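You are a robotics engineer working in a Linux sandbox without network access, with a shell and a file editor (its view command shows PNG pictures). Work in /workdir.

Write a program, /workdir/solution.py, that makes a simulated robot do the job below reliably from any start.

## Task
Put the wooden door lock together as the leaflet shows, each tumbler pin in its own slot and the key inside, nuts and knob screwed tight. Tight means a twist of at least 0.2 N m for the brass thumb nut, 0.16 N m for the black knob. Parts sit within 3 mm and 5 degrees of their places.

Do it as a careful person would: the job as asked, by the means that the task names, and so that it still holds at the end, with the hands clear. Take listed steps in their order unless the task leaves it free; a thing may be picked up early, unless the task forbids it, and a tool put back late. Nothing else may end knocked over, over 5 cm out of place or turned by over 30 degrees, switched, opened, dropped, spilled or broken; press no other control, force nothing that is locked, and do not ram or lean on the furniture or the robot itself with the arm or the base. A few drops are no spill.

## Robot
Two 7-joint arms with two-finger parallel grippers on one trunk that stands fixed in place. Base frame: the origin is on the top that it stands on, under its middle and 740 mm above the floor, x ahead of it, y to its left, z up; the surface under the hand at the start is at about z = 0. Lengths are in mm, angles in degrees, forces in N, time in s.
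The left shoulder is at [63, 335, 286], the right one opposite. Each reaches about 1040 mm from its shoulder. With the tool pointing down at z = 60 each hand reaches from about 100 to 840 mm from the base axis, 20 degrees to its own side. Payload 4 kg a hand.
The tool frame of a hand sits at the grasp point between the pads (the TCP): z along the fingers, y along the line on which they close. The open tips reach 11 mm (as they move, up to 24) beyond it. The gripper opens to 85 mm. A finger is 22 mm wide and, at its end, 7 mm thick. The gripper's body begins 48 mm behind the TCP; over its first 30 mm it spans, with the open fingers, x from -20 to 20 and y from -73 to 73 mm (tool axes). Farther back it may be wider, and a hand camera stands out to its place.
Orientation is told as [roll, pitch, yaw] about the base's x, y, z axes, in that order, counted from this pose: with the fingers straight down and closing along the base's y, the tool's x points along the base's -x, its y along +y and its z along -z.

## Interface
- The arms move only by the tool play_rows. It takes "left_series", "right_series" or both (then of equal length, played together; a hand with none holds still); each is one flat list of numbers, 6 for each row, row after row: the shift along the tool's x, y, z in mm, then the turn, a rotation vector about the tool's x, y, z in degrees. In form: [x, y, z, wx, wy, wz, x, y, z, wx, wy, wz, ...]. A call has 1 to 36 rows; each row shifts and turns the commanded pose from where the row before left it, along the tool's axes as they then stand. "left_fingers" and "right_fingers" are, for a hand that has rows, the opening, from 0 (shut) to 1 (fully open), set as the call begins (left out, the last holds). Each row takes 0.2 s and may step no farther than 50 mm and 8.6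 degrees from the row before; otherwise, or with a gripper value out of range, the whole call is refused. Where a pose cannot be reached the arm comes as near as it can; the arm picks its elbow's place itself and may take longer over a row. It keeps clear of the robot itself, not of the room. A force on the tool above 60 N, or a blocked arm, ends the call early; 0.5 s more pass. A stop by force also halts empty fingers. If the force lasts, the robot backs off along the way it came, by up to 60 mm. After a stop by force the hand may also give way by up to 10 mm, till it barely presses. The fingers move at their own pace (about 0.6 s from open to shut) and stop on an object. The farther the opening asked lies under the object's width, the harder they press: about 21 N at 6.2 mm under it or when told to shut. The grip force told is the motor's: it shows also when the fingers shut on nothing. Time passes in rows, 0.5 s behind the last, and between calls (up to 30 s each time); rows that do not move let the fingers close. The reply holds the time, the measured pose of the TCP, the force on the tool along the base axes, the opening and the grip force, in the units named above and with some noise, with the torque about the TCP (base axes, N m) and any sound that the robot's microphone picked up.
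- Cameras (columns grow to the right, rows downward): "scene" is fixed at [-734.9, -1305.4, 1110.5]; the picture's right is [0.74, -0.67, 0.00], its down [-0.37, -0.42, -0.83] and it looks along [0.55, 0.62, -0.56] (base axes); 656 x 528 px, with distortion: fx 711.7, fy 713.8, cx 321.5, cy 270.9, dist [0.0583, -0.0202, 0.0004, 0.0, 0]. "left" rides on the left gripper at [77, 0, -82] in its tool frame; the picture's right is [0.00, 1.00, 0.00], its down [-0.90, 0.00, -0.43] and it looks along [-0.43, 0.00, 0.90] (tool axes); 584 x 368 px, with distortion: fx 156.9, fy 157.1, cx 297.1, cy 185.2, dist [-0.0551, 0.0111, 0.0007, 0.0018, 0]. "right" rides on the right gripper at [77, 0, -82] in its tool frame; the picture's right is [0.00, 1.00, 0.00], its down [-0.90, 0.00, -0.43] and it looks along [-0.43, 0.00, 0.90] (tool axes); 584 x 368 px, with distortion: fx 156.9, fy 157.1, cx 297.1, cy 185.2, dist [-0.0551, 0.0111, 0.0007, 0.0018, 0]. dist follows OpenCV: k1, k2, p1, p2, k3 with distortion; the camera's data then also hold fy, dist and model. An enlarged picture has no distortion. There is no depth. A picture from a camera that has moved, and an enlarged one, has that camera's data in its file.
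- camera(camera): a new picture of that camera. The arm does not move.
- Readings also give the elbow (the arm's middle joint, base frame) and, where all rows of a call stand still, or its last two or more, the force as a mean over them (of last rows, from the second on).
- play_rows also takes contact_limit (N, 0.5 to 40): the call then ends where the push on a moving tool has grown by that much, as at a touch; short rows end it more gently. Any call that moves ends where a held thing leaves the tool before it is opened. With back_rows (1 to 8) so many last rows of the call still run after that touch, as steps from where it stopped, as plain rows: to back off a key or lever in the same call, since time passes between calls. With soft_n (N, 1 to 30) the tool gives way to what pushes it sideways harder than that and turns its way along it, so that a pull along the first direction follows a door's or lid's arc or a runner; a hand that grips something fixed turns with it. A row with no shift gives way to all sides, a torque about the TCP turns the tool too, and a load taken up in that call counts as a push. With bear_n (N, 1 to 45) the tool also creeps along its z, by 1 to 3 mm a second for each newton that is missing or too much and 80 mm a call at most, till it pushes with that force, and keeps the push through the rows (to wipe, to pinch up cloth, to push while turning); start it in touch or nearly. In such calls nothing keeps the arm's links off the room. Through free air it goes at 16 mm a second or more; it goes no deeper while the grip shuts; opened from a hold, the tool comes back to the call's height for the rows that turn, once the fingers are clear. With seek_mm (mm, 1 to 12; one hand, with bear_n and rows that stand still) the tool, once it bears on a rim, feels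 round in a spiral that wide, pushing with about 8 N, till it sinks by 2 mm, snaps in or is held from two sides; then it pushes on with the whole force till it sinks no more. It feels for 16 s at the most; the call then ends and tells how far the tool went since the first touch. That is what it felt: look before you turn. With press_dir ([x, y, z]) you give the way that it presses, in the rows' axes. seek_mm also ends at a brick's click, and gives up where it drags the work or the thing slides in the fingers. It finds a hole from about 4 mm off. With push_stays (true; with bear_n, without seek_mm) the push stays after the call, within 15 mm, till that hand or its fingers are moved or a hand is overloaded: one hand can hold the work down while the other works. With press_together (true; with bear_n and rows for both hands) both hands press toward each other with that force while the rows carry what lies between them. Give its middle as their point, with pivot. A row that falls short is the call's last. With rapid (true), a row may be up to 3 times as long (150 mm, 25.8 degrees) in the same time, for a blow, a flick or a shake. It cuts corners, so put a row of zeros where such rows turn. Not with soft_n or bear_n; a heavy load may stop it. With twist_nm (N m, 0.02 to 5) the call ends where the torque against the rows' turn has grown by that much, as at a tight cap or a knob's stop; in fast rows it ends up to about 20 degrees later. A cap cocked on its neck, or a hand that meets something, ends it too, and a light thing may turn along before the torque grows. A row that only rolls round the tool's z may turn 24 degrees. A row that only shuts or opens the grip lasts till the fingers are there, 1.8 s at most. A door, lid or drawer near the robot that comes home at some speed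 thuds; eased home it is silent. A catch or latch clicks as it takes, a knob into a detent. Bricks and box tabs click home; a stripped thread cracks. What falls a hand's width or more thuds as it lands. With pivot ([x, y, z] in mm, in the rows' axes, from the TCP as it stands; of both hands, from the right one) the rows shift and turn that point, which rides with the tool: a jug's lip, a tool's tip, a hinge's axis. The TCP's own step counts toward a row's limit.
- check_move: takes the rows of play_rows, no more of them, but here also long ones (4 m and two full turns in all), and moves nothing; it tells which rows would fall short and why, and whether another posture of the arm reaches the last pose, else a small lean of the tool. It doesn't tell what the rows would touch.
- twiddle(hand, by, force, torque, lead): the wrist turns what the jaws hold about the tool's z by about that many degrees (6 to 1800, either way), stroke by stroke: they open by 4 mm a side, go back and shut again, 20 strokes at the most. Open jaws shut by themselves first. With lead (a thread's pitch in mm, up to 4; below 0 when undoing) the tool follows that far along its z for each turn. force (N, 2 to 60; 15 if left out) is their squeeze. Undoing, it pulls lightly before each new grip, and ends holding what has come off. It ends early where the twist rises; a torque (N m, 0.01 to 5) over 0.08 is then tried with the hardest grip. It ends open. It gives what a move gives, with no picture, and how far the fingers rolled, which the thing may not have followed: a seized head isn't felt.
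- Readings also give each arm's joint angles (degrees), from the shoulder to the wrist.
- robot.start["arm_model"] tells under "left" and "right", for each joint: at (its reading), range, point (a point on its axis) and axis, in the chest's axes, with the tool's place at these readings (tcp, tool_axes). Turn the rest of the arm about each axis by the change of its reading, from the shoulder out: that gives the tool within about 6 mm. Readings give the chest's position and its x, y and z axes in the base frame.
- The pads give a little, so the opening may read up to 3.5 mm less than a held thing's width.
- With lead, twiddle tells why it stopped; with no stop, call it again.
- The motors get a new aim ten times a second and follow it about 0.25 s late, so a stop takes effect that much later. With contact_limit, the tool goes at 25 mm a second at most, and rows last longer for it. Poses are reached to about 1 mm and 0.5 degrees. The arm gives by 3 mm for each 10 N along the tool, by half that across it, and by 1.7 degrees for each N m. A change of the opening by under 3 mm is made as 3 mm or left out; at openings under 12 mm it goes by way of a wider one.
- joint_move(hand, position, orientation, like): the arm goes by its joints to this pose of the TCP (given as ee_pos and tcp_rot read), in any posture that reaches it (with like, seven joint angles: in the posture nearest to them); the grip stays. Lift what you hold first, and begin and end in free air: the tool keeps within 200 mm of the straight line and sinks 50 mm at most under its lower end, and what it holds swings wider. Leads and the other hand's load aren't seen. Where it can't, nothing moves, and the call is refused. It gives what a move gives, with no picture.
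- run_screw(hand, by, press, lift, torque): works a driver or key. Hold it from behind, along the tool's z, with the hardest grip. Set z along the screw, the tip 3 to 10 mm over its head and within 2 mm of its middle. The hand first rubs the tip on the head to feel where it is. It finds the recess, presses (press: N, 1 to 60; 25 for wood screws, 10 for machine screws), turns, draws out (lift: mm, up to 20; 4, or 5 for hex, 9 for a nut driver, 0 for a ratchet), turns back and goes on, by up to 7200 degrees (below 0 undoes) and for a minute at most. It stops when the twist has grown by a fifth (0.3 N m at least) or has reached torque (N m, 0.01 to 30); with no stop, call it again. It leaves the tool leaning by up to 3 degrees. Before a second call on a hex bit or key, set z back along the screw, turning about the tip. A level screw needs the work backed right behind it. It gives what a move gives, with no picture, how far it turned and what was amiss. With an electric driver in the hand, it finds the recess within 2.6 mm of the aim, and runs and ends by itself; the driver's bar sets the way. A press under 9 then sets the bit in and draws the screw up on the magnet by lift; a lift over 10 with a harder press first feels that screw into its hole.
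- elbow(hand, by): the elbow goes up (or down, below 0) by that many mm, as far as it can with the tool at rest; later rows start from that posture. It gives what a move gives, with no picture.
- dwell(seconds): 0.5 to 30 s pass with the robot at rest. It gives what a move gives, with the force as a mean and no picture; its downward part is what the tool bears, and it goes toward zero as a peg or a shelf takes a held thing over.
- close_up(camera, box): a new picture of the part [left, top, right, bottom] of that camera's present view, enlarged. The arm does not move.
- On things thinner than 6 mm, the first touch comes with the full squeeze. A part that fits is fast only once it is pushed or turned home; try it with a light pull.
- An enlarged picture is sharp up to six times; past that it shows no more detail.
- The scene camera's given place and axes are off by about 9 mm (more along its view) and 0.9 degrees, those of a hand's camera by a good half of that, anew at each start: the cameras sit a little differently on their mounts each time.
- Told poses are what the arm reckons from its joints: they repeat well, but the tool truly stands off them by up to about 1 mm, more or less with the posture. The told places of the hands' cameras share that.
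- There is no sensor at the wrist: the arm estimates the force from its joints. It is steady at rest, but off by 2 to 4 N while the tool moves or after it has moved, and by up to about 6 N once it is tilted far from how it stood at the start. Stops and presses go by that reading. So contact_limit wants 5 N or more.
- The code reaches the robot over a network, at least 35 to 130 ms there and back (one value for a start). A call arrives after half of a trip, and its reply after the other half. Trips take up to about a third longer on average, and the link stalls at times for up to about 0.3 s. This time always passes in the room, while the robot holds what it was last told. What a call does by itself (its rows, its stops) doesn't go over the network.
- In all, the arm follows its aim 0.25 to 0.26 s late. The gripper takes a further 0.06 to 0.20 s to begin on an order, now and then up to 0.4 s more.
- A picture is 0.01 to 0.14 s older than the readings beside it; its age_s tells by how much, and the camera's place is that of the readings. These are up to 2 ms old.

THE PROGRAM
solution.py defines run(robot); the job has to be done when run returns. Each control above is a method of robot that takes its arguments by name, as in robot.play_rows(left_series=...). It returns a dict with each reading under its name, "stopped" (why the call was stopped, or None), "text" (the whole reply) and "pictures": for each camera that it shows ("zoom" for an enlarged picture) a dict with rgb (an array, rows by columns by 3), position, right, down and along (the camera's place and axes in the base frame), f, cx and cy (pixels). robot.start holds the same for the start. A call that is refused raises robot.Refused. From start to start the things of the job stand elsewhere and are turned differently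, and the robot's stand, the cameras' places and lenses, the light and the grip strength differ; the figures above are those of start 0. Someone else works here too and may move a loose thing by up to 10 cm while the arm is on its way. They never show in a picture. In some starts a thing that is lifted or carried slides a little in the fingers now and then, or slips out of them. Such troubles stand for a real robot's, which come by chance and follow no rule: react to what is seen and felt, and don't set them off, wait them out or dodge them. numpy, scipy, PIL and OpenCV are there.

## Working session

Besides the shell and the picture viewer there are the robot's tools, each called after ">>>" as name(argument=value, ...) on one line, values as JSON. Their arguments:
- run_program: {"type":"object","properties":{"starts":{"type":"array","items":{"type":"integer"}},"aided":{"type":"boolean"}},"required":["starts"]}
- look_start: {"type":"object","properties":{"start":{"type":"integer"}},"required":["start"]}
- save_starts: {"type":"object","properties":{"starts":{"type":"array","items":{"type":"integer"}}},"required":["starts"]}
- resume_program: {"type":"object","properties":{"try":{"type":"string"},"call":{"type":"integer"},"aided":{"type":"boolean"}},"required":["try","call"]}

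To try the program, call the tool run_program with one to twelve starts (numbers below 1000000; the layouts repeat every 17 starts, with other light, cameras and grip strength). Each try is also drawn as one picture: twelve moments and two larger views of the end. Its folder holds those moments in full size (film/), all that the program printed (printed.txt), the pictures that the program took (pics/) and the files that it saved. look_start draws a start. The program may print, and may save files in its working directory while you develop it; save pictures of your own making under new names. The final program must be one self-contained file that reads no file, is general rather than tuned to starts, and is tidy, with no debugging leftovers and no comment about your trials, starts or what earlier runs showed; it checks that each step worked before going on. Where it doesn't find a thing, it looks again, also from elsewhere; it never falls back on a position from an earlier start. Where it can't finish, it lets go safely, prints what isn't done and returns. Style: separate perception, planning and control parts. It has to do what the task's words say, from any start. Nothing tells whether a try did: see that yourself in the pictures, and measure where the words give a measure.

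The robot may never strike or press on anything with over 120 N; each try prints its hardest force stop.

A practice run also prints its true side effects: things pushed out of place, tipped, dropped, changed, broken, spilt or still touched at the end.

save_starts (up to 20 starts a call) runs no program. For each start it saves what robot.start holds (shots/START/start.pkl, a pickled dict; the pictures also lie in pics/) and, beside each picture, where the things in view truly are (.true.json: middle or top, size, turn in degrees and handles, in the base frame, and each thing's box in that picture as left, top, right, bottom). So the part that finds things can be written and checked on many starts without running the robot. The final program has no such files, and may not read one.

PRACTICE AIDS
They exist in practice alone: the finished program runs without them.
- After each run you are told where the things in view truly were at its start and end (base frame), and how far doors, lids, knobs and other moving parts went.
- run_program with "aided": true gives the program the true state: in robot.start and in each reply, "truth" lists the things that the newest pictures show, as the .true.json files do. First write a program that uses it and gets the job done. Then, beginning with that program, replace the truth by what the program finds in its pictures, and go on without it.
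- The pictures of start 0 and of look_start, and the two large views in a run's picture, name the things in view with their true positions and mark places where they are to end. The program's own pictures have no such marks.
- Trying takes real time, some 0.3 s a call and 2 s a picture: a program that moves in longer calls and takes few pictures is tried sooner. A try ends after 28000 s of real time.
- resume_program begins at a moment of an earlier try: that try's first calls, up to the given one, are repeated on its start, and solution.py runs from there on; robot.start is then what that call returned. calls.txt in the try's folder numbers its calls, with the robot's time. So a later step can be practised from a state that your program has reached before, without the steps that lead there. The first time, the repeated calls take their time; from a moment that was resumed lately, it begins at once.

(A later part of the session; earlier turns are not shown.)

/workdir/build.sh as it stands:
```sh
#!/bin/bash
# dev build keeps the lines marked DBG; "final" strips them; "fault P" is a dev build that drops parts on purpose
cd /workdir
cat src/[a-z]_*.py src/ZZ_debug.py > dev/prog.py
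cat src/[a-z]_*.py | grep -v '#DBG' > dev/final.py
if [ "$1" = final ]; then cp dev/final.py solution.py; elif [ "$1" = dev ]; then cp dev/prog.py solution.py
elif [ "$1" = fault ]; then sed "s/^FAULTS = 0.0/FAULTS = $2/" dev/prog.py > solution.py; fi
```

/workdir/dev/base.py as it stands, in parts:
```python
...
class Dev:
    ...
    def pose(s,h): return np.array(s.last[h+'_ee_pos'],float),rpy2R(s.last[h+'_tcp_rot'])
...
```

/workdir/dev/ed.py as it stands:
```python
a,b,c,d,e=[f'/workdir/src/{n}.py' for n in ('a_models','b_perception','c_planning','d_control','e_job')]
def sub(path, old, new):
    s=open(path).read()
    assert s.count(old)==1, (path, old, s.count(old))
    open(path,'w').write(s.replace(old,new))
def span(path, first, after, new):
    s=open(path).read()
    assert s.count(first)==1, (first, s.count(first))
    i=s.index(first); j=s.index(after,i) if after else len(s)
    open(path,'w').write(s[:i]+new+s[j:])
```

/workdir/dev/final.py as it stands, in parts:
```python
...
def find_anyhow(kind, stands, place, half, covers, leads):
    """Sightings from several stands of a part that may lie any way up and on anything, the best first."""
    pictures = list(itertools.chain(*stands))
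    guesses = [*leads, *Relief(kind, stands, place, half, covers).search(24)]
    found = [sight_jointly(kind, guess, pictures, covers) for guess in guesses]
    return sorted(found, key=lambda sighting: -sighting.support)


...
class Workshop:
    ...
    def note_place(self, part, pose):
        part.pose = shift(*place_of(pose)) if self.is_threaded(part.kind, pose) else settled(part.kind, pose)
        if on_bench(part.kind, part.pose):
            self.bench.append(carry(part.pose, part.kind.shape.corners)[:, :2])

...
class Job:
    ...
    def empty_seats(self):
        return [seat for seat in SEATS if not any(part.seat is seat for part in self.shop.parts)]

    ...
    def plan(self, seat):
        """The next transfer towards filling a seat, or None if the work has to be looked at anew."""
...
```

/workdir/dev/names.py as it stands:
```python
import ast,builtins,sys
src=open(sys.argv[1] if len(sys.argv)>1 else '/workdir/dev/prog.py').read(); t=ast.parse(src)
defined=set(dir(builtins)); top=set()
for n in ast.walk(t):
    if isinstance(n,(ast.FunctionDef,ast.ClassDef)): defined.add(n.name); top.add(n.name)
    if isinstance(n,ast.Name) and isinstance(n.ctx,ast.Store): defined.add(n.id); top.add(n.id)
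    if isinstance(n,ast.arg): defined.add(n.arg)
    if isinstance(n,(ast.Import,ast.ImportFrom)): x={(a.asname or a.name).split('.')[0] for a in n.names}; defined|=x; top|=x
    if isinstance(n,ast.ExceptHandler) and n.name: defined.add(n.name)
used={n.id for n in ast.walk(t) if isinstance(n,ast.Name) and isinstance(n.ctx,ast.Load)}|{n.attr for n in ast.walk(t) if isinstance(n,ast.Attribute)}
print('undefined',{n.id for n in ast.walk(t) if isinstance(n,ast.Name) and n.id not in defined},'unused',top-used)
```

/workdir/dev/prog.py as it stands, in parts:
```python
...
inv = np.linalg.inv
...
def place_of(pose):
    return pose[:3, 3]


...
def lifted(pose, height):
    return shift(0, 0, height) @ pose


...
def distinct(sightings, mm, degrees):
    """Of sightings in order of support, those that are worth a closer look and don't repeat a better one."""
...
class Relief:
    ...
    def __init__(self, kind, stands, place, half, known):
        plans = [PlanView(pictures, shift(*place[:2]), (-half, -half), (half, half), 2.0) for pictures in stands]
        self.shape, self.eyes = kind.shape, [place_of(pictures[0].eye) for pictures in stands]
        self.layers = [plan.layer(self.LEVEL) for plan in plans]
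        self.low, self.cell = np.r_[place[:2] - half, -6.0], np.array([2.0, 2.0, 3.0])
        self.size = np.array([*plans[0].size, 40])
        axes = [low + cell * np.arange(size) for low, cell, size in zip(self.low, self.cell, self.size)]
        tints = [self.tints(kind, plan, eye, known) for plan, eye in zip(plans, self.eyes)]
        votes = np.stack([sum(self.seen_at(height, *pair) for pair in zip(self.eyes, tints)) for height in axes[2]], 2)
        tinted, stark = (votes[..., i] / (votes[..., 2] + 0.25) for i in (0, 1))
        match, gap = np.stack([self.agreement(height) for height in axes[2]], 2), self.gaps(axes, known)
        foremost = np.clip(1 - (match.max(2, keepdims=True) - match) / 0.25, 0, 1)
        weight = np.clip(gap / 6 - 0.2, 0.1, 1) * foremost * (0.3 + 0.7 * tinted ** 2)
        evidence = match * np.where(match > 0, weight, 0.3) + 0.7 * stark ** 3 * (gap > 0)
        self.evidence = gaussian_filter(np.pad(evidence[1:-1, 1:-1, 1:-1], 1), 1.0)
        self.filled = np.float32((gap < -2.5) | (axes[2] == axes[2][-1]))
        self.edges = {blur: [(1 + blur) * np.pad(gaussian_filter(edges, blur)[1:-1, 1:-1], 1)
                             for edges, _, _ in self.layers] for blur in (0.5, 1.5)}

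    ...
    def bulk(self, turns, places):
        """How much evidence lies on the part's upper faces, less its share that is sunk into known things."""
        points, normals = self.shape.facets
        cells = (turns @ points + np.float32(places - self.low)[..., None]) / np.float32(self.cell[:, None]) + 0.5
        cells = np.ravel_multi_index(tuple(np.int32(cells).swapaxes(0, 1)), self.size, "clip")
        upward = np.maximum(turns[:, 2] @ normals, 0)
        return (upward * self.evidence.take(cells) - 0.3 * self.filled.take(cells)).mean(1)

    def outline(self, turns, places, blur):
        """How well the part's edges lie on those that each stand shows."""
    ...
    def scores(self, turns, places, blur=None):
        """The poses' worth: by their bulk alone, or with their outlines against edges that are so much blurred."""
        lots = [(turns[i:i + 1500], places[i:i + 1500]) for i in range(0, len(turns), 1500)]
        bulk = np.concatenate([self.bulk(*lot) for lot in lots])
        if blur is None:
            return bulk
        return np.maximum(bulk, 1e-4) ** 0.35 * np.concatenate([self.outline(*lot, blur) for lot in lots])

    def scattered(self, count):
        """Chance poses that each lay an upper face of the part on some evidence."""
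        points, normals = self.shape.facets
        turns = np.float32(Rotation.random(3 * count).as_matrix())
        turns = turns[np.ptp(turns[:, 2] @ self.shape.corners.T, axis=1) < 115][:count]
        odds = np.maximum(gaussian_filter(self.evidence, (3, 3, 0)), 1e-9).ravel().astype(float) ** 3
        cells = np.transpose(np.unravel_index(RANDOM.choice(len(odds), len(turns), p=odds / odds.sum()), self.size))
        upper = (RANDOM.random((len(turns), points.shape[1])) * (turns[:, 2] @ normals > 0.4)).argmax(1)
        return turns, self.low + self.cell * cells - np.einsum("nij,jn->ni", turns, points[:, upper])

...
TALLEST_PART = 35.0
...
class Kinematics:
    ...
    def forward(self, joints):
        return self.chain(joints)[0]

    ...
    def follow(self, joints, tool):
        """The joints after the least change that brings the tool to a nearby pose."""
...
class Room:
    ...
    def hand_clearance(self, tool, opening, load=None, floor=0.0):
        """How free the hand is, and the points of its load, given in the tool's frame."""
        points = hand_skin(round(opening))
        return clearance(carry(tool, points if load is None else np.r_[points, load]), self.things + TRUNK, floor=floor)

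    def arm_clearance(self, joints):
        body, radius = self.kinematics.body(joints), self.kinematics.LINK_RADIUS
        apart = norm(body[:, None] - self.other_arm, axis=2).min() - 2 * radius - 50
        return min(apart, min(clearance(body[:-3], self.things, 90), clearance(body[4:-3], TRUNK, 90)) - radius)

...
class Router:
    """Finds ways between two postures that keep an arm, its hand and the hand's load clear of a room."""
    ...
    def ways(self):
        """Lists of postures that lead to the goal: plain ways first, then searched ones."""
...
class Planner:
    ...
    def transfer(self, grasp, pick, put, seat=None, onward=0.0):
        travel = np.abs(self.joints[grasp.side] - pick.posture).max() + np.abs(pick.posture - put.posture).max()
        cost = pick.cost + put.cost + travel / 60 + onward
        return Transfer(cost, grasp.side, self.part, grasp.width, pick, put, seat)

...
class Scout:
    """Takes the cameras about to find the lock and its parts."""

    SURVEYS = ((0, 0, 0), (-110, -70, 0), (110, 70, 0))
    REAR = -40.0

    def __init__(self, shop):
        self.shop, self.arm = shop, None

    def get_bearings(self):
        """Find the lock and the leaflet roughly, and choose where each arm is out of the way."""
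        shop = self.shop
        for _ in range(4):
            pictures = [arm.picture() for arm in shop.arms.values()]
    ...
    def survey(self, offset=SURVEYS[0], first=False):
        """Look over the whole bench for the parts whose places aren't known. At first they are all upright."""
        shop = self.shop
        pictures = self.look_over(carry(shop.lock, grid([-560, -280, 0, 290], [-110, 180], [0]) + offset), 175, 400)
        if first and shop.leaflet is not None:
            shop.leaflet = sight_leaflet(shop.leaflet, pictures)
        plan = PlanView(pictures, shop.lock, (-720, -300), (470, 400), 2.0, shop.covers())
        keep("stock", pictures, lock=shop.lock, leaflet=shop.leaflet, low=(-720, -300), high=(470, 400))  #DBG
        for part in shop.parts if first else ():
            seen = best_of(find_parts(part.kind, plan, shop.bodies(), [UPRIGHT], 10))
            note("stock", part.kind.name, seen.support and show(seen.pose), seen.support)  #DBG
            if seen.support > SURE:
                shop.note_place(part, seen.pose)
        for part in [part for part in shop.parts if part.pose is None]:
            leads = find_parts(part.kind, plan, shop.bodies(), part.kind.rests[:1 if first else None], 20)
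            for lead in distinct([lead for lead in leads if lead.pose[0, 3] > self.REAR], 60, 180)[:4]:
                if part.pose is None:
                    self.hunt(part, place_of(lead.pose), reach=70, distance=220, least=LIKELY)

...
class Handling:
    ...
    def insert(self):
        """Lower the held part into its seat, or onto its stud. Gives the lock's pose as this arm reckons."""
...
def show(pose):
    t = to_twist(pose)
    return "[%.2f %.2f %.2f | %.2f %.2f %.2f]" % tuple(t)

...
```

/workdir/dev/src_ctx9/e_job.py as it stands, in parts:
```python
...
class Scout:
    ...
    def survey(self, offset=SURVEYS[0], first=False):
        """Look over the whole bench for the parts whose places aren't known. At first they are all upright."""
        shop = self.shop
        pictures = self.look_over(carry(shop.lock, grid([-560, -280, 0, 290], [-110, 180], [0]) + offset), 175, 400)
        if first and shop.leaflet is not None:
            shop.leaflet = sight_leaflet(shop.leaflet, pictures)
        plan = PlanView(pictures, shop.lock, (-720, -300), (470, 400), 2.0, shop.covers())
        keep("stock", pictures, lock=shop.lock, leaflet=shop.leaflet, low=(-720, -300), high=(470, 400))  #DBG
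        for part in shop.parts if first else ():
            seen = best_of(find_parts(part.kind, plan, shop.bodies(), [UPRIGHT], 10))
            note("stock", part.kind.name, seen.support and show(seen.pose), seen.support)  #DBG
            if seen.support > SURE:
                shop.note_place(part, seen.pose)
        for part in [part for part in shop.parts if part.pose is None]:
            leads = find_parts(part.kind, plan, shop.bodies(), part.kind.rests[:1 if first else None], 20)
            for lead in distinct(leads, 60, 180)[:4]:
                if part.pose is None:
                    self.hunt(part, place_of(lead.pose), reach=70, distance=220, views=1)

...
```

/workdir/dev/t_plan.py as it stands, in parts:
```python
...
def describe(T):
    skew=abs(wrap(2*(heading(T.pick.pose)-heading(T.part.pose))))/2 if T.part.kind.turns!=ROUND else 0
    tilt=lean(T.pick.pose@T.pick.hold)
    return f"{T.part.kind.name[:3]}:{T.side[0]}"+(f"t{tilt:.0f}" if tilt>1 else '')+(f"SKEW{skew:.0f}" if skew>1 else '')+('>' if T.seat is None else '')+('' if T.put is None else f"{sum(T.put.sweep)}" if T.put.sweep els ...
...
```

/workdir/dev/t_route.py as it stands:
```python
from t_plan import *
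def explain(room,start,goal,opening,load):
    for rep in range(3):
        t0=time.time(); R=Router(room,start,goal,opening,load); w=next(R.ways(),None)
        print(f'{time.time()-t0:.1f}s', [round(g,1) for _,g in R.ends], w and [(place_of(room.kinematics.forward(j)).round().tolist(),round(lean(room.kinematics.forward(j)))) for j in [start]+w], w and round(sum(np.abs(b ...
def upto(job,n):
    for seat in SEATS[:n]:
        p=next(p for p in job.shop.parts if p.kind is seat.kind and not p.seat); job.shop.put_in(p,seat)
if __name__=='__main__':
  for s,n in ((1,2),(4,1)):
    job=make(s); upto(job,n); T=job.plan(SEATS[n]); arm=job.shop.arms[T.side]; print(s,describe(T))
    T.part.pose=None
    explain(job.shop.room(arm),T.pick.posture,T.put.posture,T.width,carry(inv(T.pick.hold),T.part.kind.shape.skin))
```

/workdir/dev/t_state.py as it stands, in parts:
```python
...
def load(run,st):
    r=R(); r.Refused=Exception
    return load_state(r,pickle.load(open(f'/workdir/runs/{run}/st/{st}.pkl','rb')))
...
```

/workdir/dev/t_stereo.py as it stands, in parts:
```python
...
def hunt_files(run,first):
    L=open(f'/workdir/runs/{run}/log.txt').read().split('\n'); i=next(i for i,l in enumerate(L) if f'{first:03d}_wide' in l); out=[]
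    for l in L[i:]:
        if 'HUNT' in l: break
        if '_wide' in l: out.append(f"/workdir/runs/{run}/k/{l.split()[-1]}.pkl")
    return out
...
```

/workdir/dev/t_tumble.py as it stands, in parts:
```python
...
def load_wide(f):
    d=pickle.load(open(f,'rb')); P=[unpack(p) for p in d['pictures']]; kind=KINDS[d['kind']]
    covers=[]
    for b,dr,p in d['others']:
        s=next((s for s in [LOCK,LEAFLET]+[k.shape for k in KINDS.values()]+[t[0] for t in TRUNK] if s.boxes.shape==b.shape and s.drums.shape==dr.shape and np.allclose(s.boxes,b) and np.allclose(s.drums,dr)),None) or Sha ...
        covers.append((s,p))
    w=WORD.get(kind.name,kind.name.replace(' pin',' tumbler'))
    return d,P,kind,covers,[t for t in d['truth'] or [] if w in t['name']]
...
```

```bash
cd /workdir; cp -r src dev/src_ctx10; python - <<'E'
import sys; sys.path.insert(0,'dev')
from ed import *
sub(b, '''        self.shape, self.eyes = kind.shape, [place_of(pictures[0].eye) for pictures in stands]
''', '''        self.shape, self.ups = kind.shape, np.transpose([rest[2, :3] for rest in kind.rests])
        self.eyes = [place_of(pictures[0].eye) for pictures in stands]
''')
span(b, '''        """The poses' worth: by their bulk alone''', '''    def scattered''', '''        """The poses' worth: by their bulk alone, or with their outlines against edges that are so much blurred.

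        A pose that is more than a quarter turn from every way to rest is worth nothing."""
        lots = [(turns[i:i + 1500], places[i:i + 1500]) for i in range(0, len(turns), 1500)]
        worth = np.concatenate([self.bulk(*lot) for lot in lots])
        if blur is not None:
            worth = np.maximum(worth, 1e-4) ** 0.35 * np.concatenate([self.outline(*lot, blur) for lot in lots])
        return worth * ((turns[:, 2] @ self.ups).max(1) > -0.1)

''')
sub(e, '''    REAR = -40.0
''', '')
sub(e, '''            for lead in distinct([lead for lead in leads if lead.pose[0, 3] > self.REAR], 60, 180)[:4]:
''', '''            for lead in distinct(leads, 60, 180)[:4]:
''')
E
./build.sh; cat dev/mkresume.py; cat dev/s.sh; grep -n "HUNT\|perch \|SETBACK\|FAILED" runs/027_start61/log.txt | tail -30; ls runs/027_start61/st | tail -20
```

```text
# usage: mkresume.py RUN STATE [file with extra code that may use job, shop, scout, handling]
import sys,base64,subprocess,textwrap
subprocess.run('/workdir/build.sh')
blob=base64.b64encode(open(f'/workdir/runs/{sys.argv[1]}/st/{sys.argv[2]}.pkl','rb').read()).decode()
body=open(sys.argv[3]).read() if len(sys.argv)>3 else 'if handling: handling.back_out()\njob.assemble()\njob.withdraw()\n'
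open('/workdir/solution.py','w').write(open('/workdir/dev/prog.py').read()+f'''

def run(robot):
    import base64
    job, handling = load_state(robot, pickle.loads(base64.b64decode("{blob}")))
    shop, scout = job.shop, job.scout
'''+textwrap.indent(body,'    '))
#!/bin/bash
# short summary of the runs with this prefix
for d in /workdir/runs/$1*; do echo "== $(basename $d) t=$(tail -1 $d/log.txt | cut -c1-14) | $(tail -1 $d/printed.txt | cut -c1-200)"; grep -E "SETBACK|FAILED|HUNT|HEARD|seek|REFUSED" $d/log.txt | cut -c1-${2:-170}; done
34:  160.1 #53 SETBACK INJECTED drop [421.30 295.00 243.70 | -177.26 8.01 -1.73] 0.0
38:  165.6 #63 HUNT bar [433.09 229.73 15.24 | -90.14 -1.91 1.77] 0.81 [{'centre': [434.0, 230.0, 15.0], 'yaw': 2.0, 'tilt': 90, 'foot_top_z': [0.0, 30.0]}]
137:  301.3 #161 SETBACK the cream pin has been moved [491.10 431.90 39.40 | -172.34 -51.87 -0.15] 34.4
143:  308.1 #172 HUNT cream pin [480.37 410.57 7.27 | 150.09 -80.38 -7.58] 0.81 [{'centre': [482.0, 412.0, 12.0], 'yaw': 124.0, 'tilt': 0, 'foot_top_z': [0.0, 24.0]}]
156:  324.1 #183 SETBACK the cream pin isn't where it was [485.00 423.40 92.80 | 64.39 130.23 -37.22] 85.0
173:  347.8 #203 HUNT cream pin [482.16 411.54 12.25 | -0.25 0.04 123.58] 0.98 [{'centre': [482.0, 412.0, 12.0], 'yaw': 124.0, 'tilt': 0, 'foot_top_z': [0.0, 24.0]}]
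183:  374.9 #216 SETBACK INJECTED drop [510.90 143.30 152.30 | -134.43 99.91 -3.84] 0.0
187:  380.5 #226 HUNT cream pin [573.54 156.55 7.03 | 44.49 81.73 -44.54] 0.95 [{'centre': [574.0, 157.0, 7.0], 'yaw': -48.0, 'tilt': 90, 'foot_top_z': [0.0, 14.0]}]
266:  544.5 #330 SETBACK INJECTED drop [226.70 -149.20 146.80 | 42.41 -161.81 24.66] 0.0
288:  581.8 #358 HUNT black pin [203.37 -194.11 6.44 | 62.39 73.61 -61.88] 0.92 [{'centre': [204.0, -194.0, 7.0], 'yaw': -73.0, 'tilt': 90, 'foot_top_z': [0.0, 14.0]}]
374:  735.1 #459 SETBACK INJECTED drop [490.80 162.90 145.40 | -169.88 53.66 -12.62] 0.0
378:  740.8 #469 HUNT yellow pin [497.35 224.36 12.24 | 0.14 0.26 -89.29] 0.98 [{'centre': [498.0, 225.0, 12.0], 'yaw': -89.0, 'tilt': 0, 'foot_top_z': [0.0, 24.0]}]
434:  798.5 #522 SETBACK INJECTED drop [266.80 39.30 173.00 | -165.67 59.14 3.32] 0.0
460:  838.6 #556 perch key [358.20 20.50 24.96 | -9.69 -8.91 -86.06] 0.68 -> [358.15 20.43 24.92 | -10.03 -8.60 -86.10] 0.64 1.0
462:  838.6 #557 perch key [358.70 15.37 37.45 | 117.31 125.06 -13.12] 0.38 -> [358.70 15.34 37.49 | 117.64 125.36 -13.61] 0.36 1.0
464:  838.6 #558 perch key [357.46 32.59 22.40 | -9.53 -9.08 -86.04] 0.36 -> [357.39 31.90 22.59 | -9.92 -8.69 -86.08] 0.4 1.0
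468:  871.9 #560 HUNT key [358.85 22.41 30.27 | -9.96 -8.40 -85.93] 0.76 [{'centre': [359.0, 22.0, 30.0], 'yaw': -86.0, 'tilt': 12, 'foot_top_z': [0.0, 61.0]}]
544:  971.1 #638 SETBACK INJECTED drop [326.00 -214.20 191.80 | 106.85 -115.58 27.69] 0.0
560:  990.6 #664 perch front board [323.90 -229.63 77.99 | -130.15 -108.90 12.37] 0.74 -> [323.89 -229.63 77.94 | -130.12 -108.89 12.37] 0.86 1.0
562:  990.6 #664 HUNT front board [320.70 -229.07 63.80 | -130.12 -108.89 12.37] 0.86 [{'centre': [325.0, -230.0, 80.0], 'yaw': -100.0, 'tilt': 13, 'foot_top_z': [50.0, 111.0]}]
565: 1017.8 #666 HUNT front board [321.26 -229.02 63.28 | -130.30 -108.85 12.37] 0.91 [{'centre': [325.0, -230.0, 80.0], 'yaw': -100.0, 'tilt': 13, 'foot_top_z': [50.0, 111.0]}]
566: 1017.8 #666 SETBACK outer no hand gets at the front board
569: 1019.0 #668 HUNT front board [321.27 -228.90 63.13 | -130.37 -108.85 12.41] 0.91 [{'centre': [325.0, -230.0, 80.0], 'yaw': -100.0, 'tilt': 13, 'foot_top_z': [50.0, 111.0]}]
570: 1019.0 #668 SETBACK outer no hand gets at the front board
573: 1020.2 #670 HUNT front board [321.28 -228.98 63.10 | -130.40 -108.86 12.48] 0.9 [{'centre': [325.0, -230.0, 80.0], 'yaw': -100.0, 'tilt': 13, 'foot_top_z': [50.0, 111.0]}]
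574: 1020.2 #670 SETBACK outer no hand gets at the front board
575: 1020.2 #670 FAILED the front board won't go in its place
0358.pkl
0363.pkl
0382.pkl
0410.pkl
0446.pkl
0459h.pkl
0469.pkl
0475.pkl
0500.pkl
0508.pkl
0522h.pkl
0560.pkl
0580.pkl
0588.pkl
0613.pkl
0622.pkl
0638h.pkl
0664.pkl
0666.pkl
0668.pkl
```

```bash
cd /workdir; grep -n -B12 -A6 "no clear way" runs/027_start67/log.txt | grep -v kept | cut -c1-260 | head -80; cat dev/t_perch.py
```

```text
85-  200.4 #99 lead knob [416.38 70.86 32.01 | 0.01 -180.00 0.01] 0.21 -> [416.21 70.73 32.00 | 0.02 -179.99 -0.01] 0.25 0.2
87-  200.4 #99 PLAN bar right relay tilt 0.0 (55, 35, np.float64(33.4), None) 53.2 43.4
88-  234.9 #100   way 4
89-  248.9 #106 resting bar [-0.59 -0.25 0.52 | 0.00 -0.22 0.13] 0.83
91-  252.5 #109 resting bar [0.35 -0.44 -0.13 | 0.01 0.05 0.03] 0.99
93-  253.8 #110 gripped 23.9 36.4
94-  255.3 #112 held bar [-0.00 0.38 0.03 | 0.00 -0.05 0.04] 0.77 23.9
96:  255.3 #112 SETBACK the right arm finds no clear way [479.10 205.70 109.40 | 110.40 142.07 -0.10] 23.9
98-  283.6 #127 lead bar [470.50 186.98 15.30 | -75.38 58.76 -58.68] 0.92 -> [470.58 187.30 15.44 | -75.40 58.69 -58.50] 0.7 0.7
100-  283.6 #128 lead bar [445.71 61.88 -0.14 | -0.01 -0.04 2.13] 0.27 -> [445.11 62.46 -0.11 | -0.01 -0.06 1.97] 0.29 0.24
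102-  283.6 #129 lead bar [483.90 192.85 0.02 | 0.01 -0.00 104.19] 0.22 -> [483.56 188.99 8.37 | 4.93 2.45 104.08] 0.36 0.36
--
124-  319.2 #152 lead knob [462.56 64.55 31.97 | -0.02 179.98 -0.03] 0.25 -> [462.52 64.43 31.97 | -0.19 179.96 -0.02] 0.23 0.23
126-  319.2 #153 lead knob [400.93 68.93 13.99 | -1.78 89.98 1.78] 0.24 -> [400.80 67.63 13.96 | -2.72 89.96 2.73] 0.21 0.19
128-  319.2 #153 PLAN bar right relay tilt 0.0 (55, 35, np.float64(33.4), None) 52.32 43.4
129-  345.9 #156 resting bar [0.70 -0.33 0.21 | 0.01 -0.02 0.11] 0.81
131-  349.4 #159 resting bar [0.15 -0.42 -0.12 | 0.01 0.06 0.01] 1.0
133-  351.0 #160 gripped 23.9 37.1
134-  352.6 #162 held bar [-0.00 0.33 0.05 | 0.01 -0.07 -0.05] 0.74 23.9
136:  352.6 #162 SETBACK the right arm finds no clear way [478.60 204.70 109.10 | 110.56 141.77 -0.07] 23.9
137-  370.1 #166   play right stopped in row 15 (right hand): the force on the tool changed by as much as was asked; the commanded pose now lies on the row's line, as far along as the tool got [-0.2, 0.7, 1.4] [-0.16, -0.19, 0.15] 23.9
139-  379.0 #177 lead bar [470.23 188.14 15.36 | -75.39 58.74 -58.64] 0.95 -> [470.07 188.41 15.29 | -75.34 58.80 -58.56] 0.84 0.84
141-  379.0 #177 HUNT bar [487.18 192.74 15.28 | -75.34 58.80 -58.56] 0.84 [{'centre': [486.0, 193.0, 15.0], 'yaw': -76.0, 'tilt': 90, 'foot_top_z': [0.0, 30.0]}]
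142-  379.0 #178 resting key [0.50 -0.38 0.70 | -0.36 0.01 0.17] 0.7
from t_stereo import *
for run,k in [a.split(':') for a in sys.argv[1:]]:
    D=[load_wide(f) for f in hunt_files(run,int(k))]; d,_,kind,covers,T=D[0]; t0=time.time(); shape=kind.shape
    res=find_anyhow(kind,[x[1] for x in D],d['place'],d['reach']+shape.radius,covers)
    print(run,k,kind.name,len(D),round(time.time()-t0),'s truth',[(t['centre'],t['yaw'],t['tilt']) for t in T][:4])
    for p,sup in distinct(res,5,12)[:4]: print('   %.2f'%sup,carry(p,shape.middle).round(),'yaw %.0f tilt %.0f'%(heading(p),np.degrees(np.arccos(p[2,2]))))
```

```bash
cd /workdir; ls runs/027_start67/st | head -12; cat dev/t_state.py; cat dev/t_route2.py | head -40; sed -n 136,175p runs/027_start67/log.txt | grep -v kept | cut -c1-200
```

```text
0051.pkl
0065h.pkl
0099.pkl
0112h.pkl
0153.pkl
0162h.pkl
0192.pkl
0213.pkl
0241.pkl
0266.pkl
0291.pkl
0327.pkl
from t_plan import *
def load(run,st):
    r=R(); r.Refused=Exception
    return load_state(r,pickle.load(open(f'/workdir/runs/{run}/st/{st}.pkl','rb')))
if __name__=='__main__':
    job,_=load('021_start40','0563'); shop=job.shop
    true=shift(481,308)@spin(Z,1)@shift(0,-96,0)@LEAFLET_LEAN
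    print('leaflet',show(inv(true)@shop.leaflet))
    T=job.plan(job.empty_seats()[0]); arm=shop.arms[T.side]; K=arm.kinematics
    print(describe(T),T.pick.posture,T.put.posture,show(T.pick.pose@T.pick.hold))
    def report(start,way,opening,load):
        for a,b in zip([start]+way,way):
            print('leg',a,b)
            for j in np.linspace(a,b,9):
                tool=K.forward(j); body=K.body(j); d=LEAFLET.distance(carry(inv(true),body[:-3]))
                print('  ',place_of(tool).round(),'hand',round(LEAFLET.distance(carry(inv(true)@tool,hand_skin(opening))).min()),'link',d.argmin(),round(d.min()-46))
    w=next(Router(shop.room(arm,parked=False),arm.joints,T.pick.posture,36).ways()); report(arm.joints,w,36,None)
    T.part.pose=None
    w=next(Router(shop.room(arm,parked=False),T.pick.posture,T.put.posture,26).ways()); report(T.pick.posture,w,26,None)
from t_route import *
job=make(10); upto(job,10); shop=job.shop
for p in shop.parts:
    if p.kind.name=='nut': print(p.seat is not None, place_of(p.pose))
nuts=[p for p in shop.parts if p.kind.name=='nut']
[p for p in nuts if not p.seat][0].pose=shift(639.3,-410.5)
T=job.plan(SEATS[10]); arm=shop.arms[T.side]; print(describe(T))
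room=shop.room(arm)
start=room.posture(from_twist([610.20,-409.80,193.70,179.90,0.16,-0.16]))
explain(room,start,T.pick.posture,85,None)
T.part.pose=None
explain(shop.room(arm),T.pick.posture,T.put.posture,T.width,carry(inv(T.pick.hold),T.part.kind.shape.skin))
job=make(0); upto(job,11); shop=job.shop
T=job.plan(SEATS[11]); arm=shop.arms[T.side]; print(describe(T), shop.parks.values())
explain(shop.room(arm),shop.parks[arm],T.pick.posture,36,None)
  352.6 #162 SETBACK the right arm finds no clear way [478.60 204.70 109.10 | 110.56 141.77 -0.07] 23.9
  370.1 #166   play right stopped in row 15 (right hand): the force on the tool changed by as much as was asked; the commanded pose now lies on the row's line, as far along as the tool got [-0.2, 0.7,
  379.0 #177 lead bar [470.23 188.14 15.36 | -75.39 58.74 -58.64] 0.95 -> [470.07 188.41 15.29 | -75.34 58.80 -58.56] 0.84 0.84
  379.0 #177 HUNT bar [487.18 192.74 15.28 | -75.34 58.80 -58.56] 0.84 [{'centre': [486.0, 193.0, 15.0], 'yaw': -76.0, 'tilt': 90, 'foot_top_z': [0.0, 30.0]}]
  379.0 #178 resting key [0.50 -0.38 0.70 | -0.36 0.01 0.17] 0.7
  379.0 #180 lead key [424.50 56.43 0.00 | -0.03 0.01 0.46] 0.47 -> [424.46 56.11 0.16 | -0.14 0.04 -0.54] 0.39 0.39
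  379.0 #181 lead key [392.70 56.54 0.10 | -0.03 0.04 -0.71] 0.41 -> [394.26 56.62 0.51 | -0.12 0.02 -0.46] 0.37 0.37
  379.0 #182 lead key [410.72 56.27 0.10 | -0.03 0.06 -0.60] 0.4 -> [411.66 56.20 0.17 | -0.08 0.07 -0.57] 0.32 0.24
  379.0 #183 lead key [460.92 55.99 11.31 | 0.45 179.98 -0.04] 0.35 -> [461.82 56.15 11.69 | -0.91 -179.89 0.24] 0.5 0.38
  379.0 #184 resting knob [0.89 3.08 -0.02 | -0.01 -0.01 0.02] 0.18
  379.0 #189 lead knob [446.51 95.96 14.00 | 81.23 60.71 -81.21] 0.24 -> [447.09 96.11 14.02 | 82.75 59.47 -82.74] 0.28 0.25
  379.0 #190 lead knob [383.12 82.13 -0.01 | -0.00 -0.00 0.00] 0.24 -> [383.22 82.07 -0.04 | -0.01 -0.01 -0.01] 0.23 0.19
  379.0 #191 lead knob [388.86 34.89 -0.02 | 0.01 0.00 -0.00] 0.22 -> [387.99 34.56 0.02 | 0.00 -0.01 -0.02] 0.29 0.2
  379.0 #192 lead knob [457.24 91.54 14.00 | 81.17 60.75 -81.16] 0.21 -> [457.15 89.93 14.06 | 81.00 60.88 -80.99] 0.26 0.02
  379.0 #192 PLAN bar right relay tilt 0.0 (55, 35, np.float64(33.4), None) 55.89 43.4
  412.7 #195 resting bar [-0.65 -0.61 0.04 | 0.02 0.02 0.02] 0.78
  416.2 #198 resting bar [-0.23 -0.74 -0.20 | 0.01 0.03 0.03] 0.94
  417.4 #199 gripped 23.9 36.6
  419.0 #201 held bar [3.18 0.17 -0.71 | -0.01 -0.99 0.04] 0.8 23.9
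  419.0 #201   way 3
  436.9 #205 held bar [-0.09 -0.32 -0.05 | -0.03 0.03 -0.07] 0.84 23.9
  442.0 #207   play right stopped in row 6 (right hand): the force on the tool changed by as much as was asked; the commanded pose now lies on the row's line, as far along as the tool got [-0.9, 0.1, 
```

```bash
cd /workdir/dev; sed -n 1,30p t_route.py; cat > t_r67.py <<'E'
from t_state import *
import time
job,h=load('027_start67','0112h'); shop=job.shop; arm=h.arm; K=arm.kinematics
put=h.transfer.put
hover=lifted(put.pose@inv(h.held),put.rise)
goal=K.follow(put.posture,hover)
print('start',arm.joints,'goal',goal, 'put posture',put.posture)
room=shop.room(arm,parked=False)
r=Router(room,arm.joints,goal,arm.opening,h.load())
print('ends',[g for _,g in r.ends], r.ceiling)
for j in (arm.joints,goal):
    tool=K.forward(j)
    print(show(tool),'arm',room.arm_clearance(j),'hand',room.hand_clearance(tool,arm.opening,h.load(),TALLEST_PART), 'nofloor', room.hand_clearance(tool,arm.opening,h.load(),0))
for i in range(3):
    t=time.time(); w=next(r.ways(),None); print(w and len(w), time.time()-t)
E
OMP_NUM_THREADS=1 python t_r67.py
```

```text
from t_plan import *
def explain(room,start,goal,opening,load):
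    for rep in range(3):
        t0=time.time(); R=Router(room,start,goal,opening,load); w=next(R.ways(),None)
        print(f'{time.time()-t0:.1f}s', [round(g,1) for _,g in R.ends], w and [(place_of(room.kinematics.forward(j)).round().tolist(),round(lean(room.kinematics.forward(j)))) for j in [start]+w], w and round(sum(np.abs(b-a).max() for a,b in zip([start]+w,w))))
def upto(job,n):
    for seat in SEATS[:n]:
        p=next(p for p in job.shop.parts if p.kind is seat.kind and not p.seat); job.shop.put_in(p,seat)
if __name__=='__main__':
  for s,n in ((1,2),(4,1)):
    job=make(s); upto(job,n); T=job.plan(SEATS[n]); arm=job.shop.arms[T.side]; print(s,describe(T))
    T.part.pose=None
    explain(job.shop.room(arm),T.pick.posture,T.put.posture,T.width,carry(inv(T.pick.hold),T.part.kind.shape.skin))
start [52.  62.3  0.3 39.2 -0.2 78.6 52.5] goal [135.07  55.64  31.19  96.2   29.17  59.39 -41.9 ] put posture [136.57  58.92  29.54  92.22  26.86  62.05 -43.25]
ends [np.float64(8.546173938500544), 14.0] 439.2525657241854
[478.73 205.87 109.25 | 110.37 142.10 -0.15] arm 9.546173938500544 hand 29.04632665904026 nofloor 32.53658048602506
[92.65 119.86 100.26 | 94.11 94.20 49.04] arm 23.33456608089324 hand 20.412539678563977 nofloor 20.412539678563977
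None 3.9491500854492188
None 4.921623229980469
None 4.455181837081909
```

```bash
cd /workdir/dev; sed -i "s/d\['reach'\]+shape.radius,covers)/d['reach']+shape.radius,covers,())/" t_perch.py; grep -n "def hunt_files" -A12 t_stereo.py; ls ../runs/027_start61/k | tail -32 | tr '\n' ' '
```

```text
2:def hunt_files(run,first):
3-    L=open(f'/workdir/runs/{run}/log.txt').read().split('\n'); i=next(i for i,l in enumerate(L) if f'{first:03d}_wide' in l); out=[]
4-    for l in L[i:]:
5-        if 'HUNT' in l: break
6-        if '_wide' in l: out.append(f"/workdir/runs/{run}/k/{l.split()[-1]}.pkl")
7-    return out
8-def relief(stands,centre,half,cell=1.5,heights=np.arange(0,100,2.0)):
9-    ax=np.arange(-half,half,cell); size=(len(ax),len(ax)); places=carry(centre,grid(ax,ax,[0.0]))
10-    tones={p:cv2.GaussianBlur(p.tone,(0,0),max(0.3,0.35*cell*p.scale(place_of(centre)))) for P in stands for p in P}
11-    hands={}
12-    for p in tones:
13-        yy,xx=np.mgrid[0:p.lens.size[1]:4,0:p.lens.size[0]:4]; rays=np.c_[(np.c_[xx.ravel(),yy.ravel()]-p.lens.centre)/p.lens.focal,np.ones(xx.size)]
14-        hands[p]=cv2.resize(p.shows(carry(p.eye,rays*230)).reshape(xx.shape).astype(np.uint8),None,fx=4,fy=4,interpolation=cv2.INTER_NEAREST)
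200_held.pkl 201_held.pkl 202_lockfit.pkl 203_held.pkl 204_lockfit.pkl 205_held.pkl 206_check.pkl 207_lockfit.pkl 208_check.pkl 209_check.pkl 210_check.pkl 211_check.pkl 212_check.pkl 213_check.pkl 214_resting.pkl 215_wide.pkl 216_lead.pkl 217_resting.pkl 218_held.pkl 219_wide.pkl 220_wide.pkl 221_lead.pkl 222_lead.pkl 223_wide.pkl 224_lead.pkl 225_lead.pkl 226_lead.pkl 227_lead.pkl 228_perch.pkl 229_resting.pkl 230_resting.pkl 231_resting.pkl 
```

```bash
cd /workdir/dev; for i in 1 2 3; do OMP_NUM_THREADS=1 python t_perch.py 027_start61:219; done
```

```text
027_start61 219 front board 3 17 s truth [([325.0, -230.0, 80.0], -100.0, 13)]
   0.61 [ 324. -230.   80.] yaw -100 tilt 13
   0.61 [ 324. -230.   80.] yaw 80 tilt 13
   0.32 [ 359. -205.   75.] yaw 170 tilt 13
027_start61 219 front board 3 17 s truth [([325.0, -230.0, 80.0], -100.0, 13)]
   0.61 [ 324. -230.   80.] yaw -100 tilt 13
   0.61 [ 324. -230.   80.] yaw 80 tilt 13
   0.24 [ 268. -220.   93.] yaw 80 tilt 13
   0.22 [ 266. -220.   92.] yaw -99 tilt 11
027_start61 219 front board 3 17 s truth [([325.0, -230.0, 80.0], -100.0, 13)]
   0.61 [ 324. -230.   80.] yaw -100 tilt 13
   0.61 [ 324. -230.   80.] yaw 80 tilt 13
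   0.29 [ 262. -219.   94.] yaw 80 tilt 13
   0.24 [ 268. -220.   93.] yaw -100 tilt 13
```

```bash
cd /workdir/dev; cat > t_b61.py <<'E'
from t_state import *
from t_stereo import hunt_files, load_wide
import time
D=[load_wide(f) for f in hunt_files('027_start61',219)]; d,_,kind0,covers,T=D[0]
job,h=load('027_start61','0664'); shop=job.shop
part=next(p for p in shop.parts if p.kind.name=='front board')
res=find_anyhow(part.kind,[x[1] for x in D],d['place'],d['reach']+part.kind.shape.radius,covers,())
shop.note_place(part,res[0].pose); print(show(part.pose))
t=time.time(); T=job.plan(job.empty_seats()[0]); print(describe(T), time.time()-t)
E
OMP_NUM_THREADS=1 python t_b61.py; cd ..; ./build.sh final; python dev/names.py dev/final.py; grep -nE "DBG|note\(|keep\(|_LINK|inject|save_state|open\(" solution.py | head; wc solution.py; awk 'length>120' solution.py | wc -l
```

```text
[321.26 -229.19 66.20 | -9.42 11.19 -99.71]
fro:lt13> 2.8963027000427246
undefined set() unused {'run', '_'}
  2400  15177 124440 solution.py
0
```

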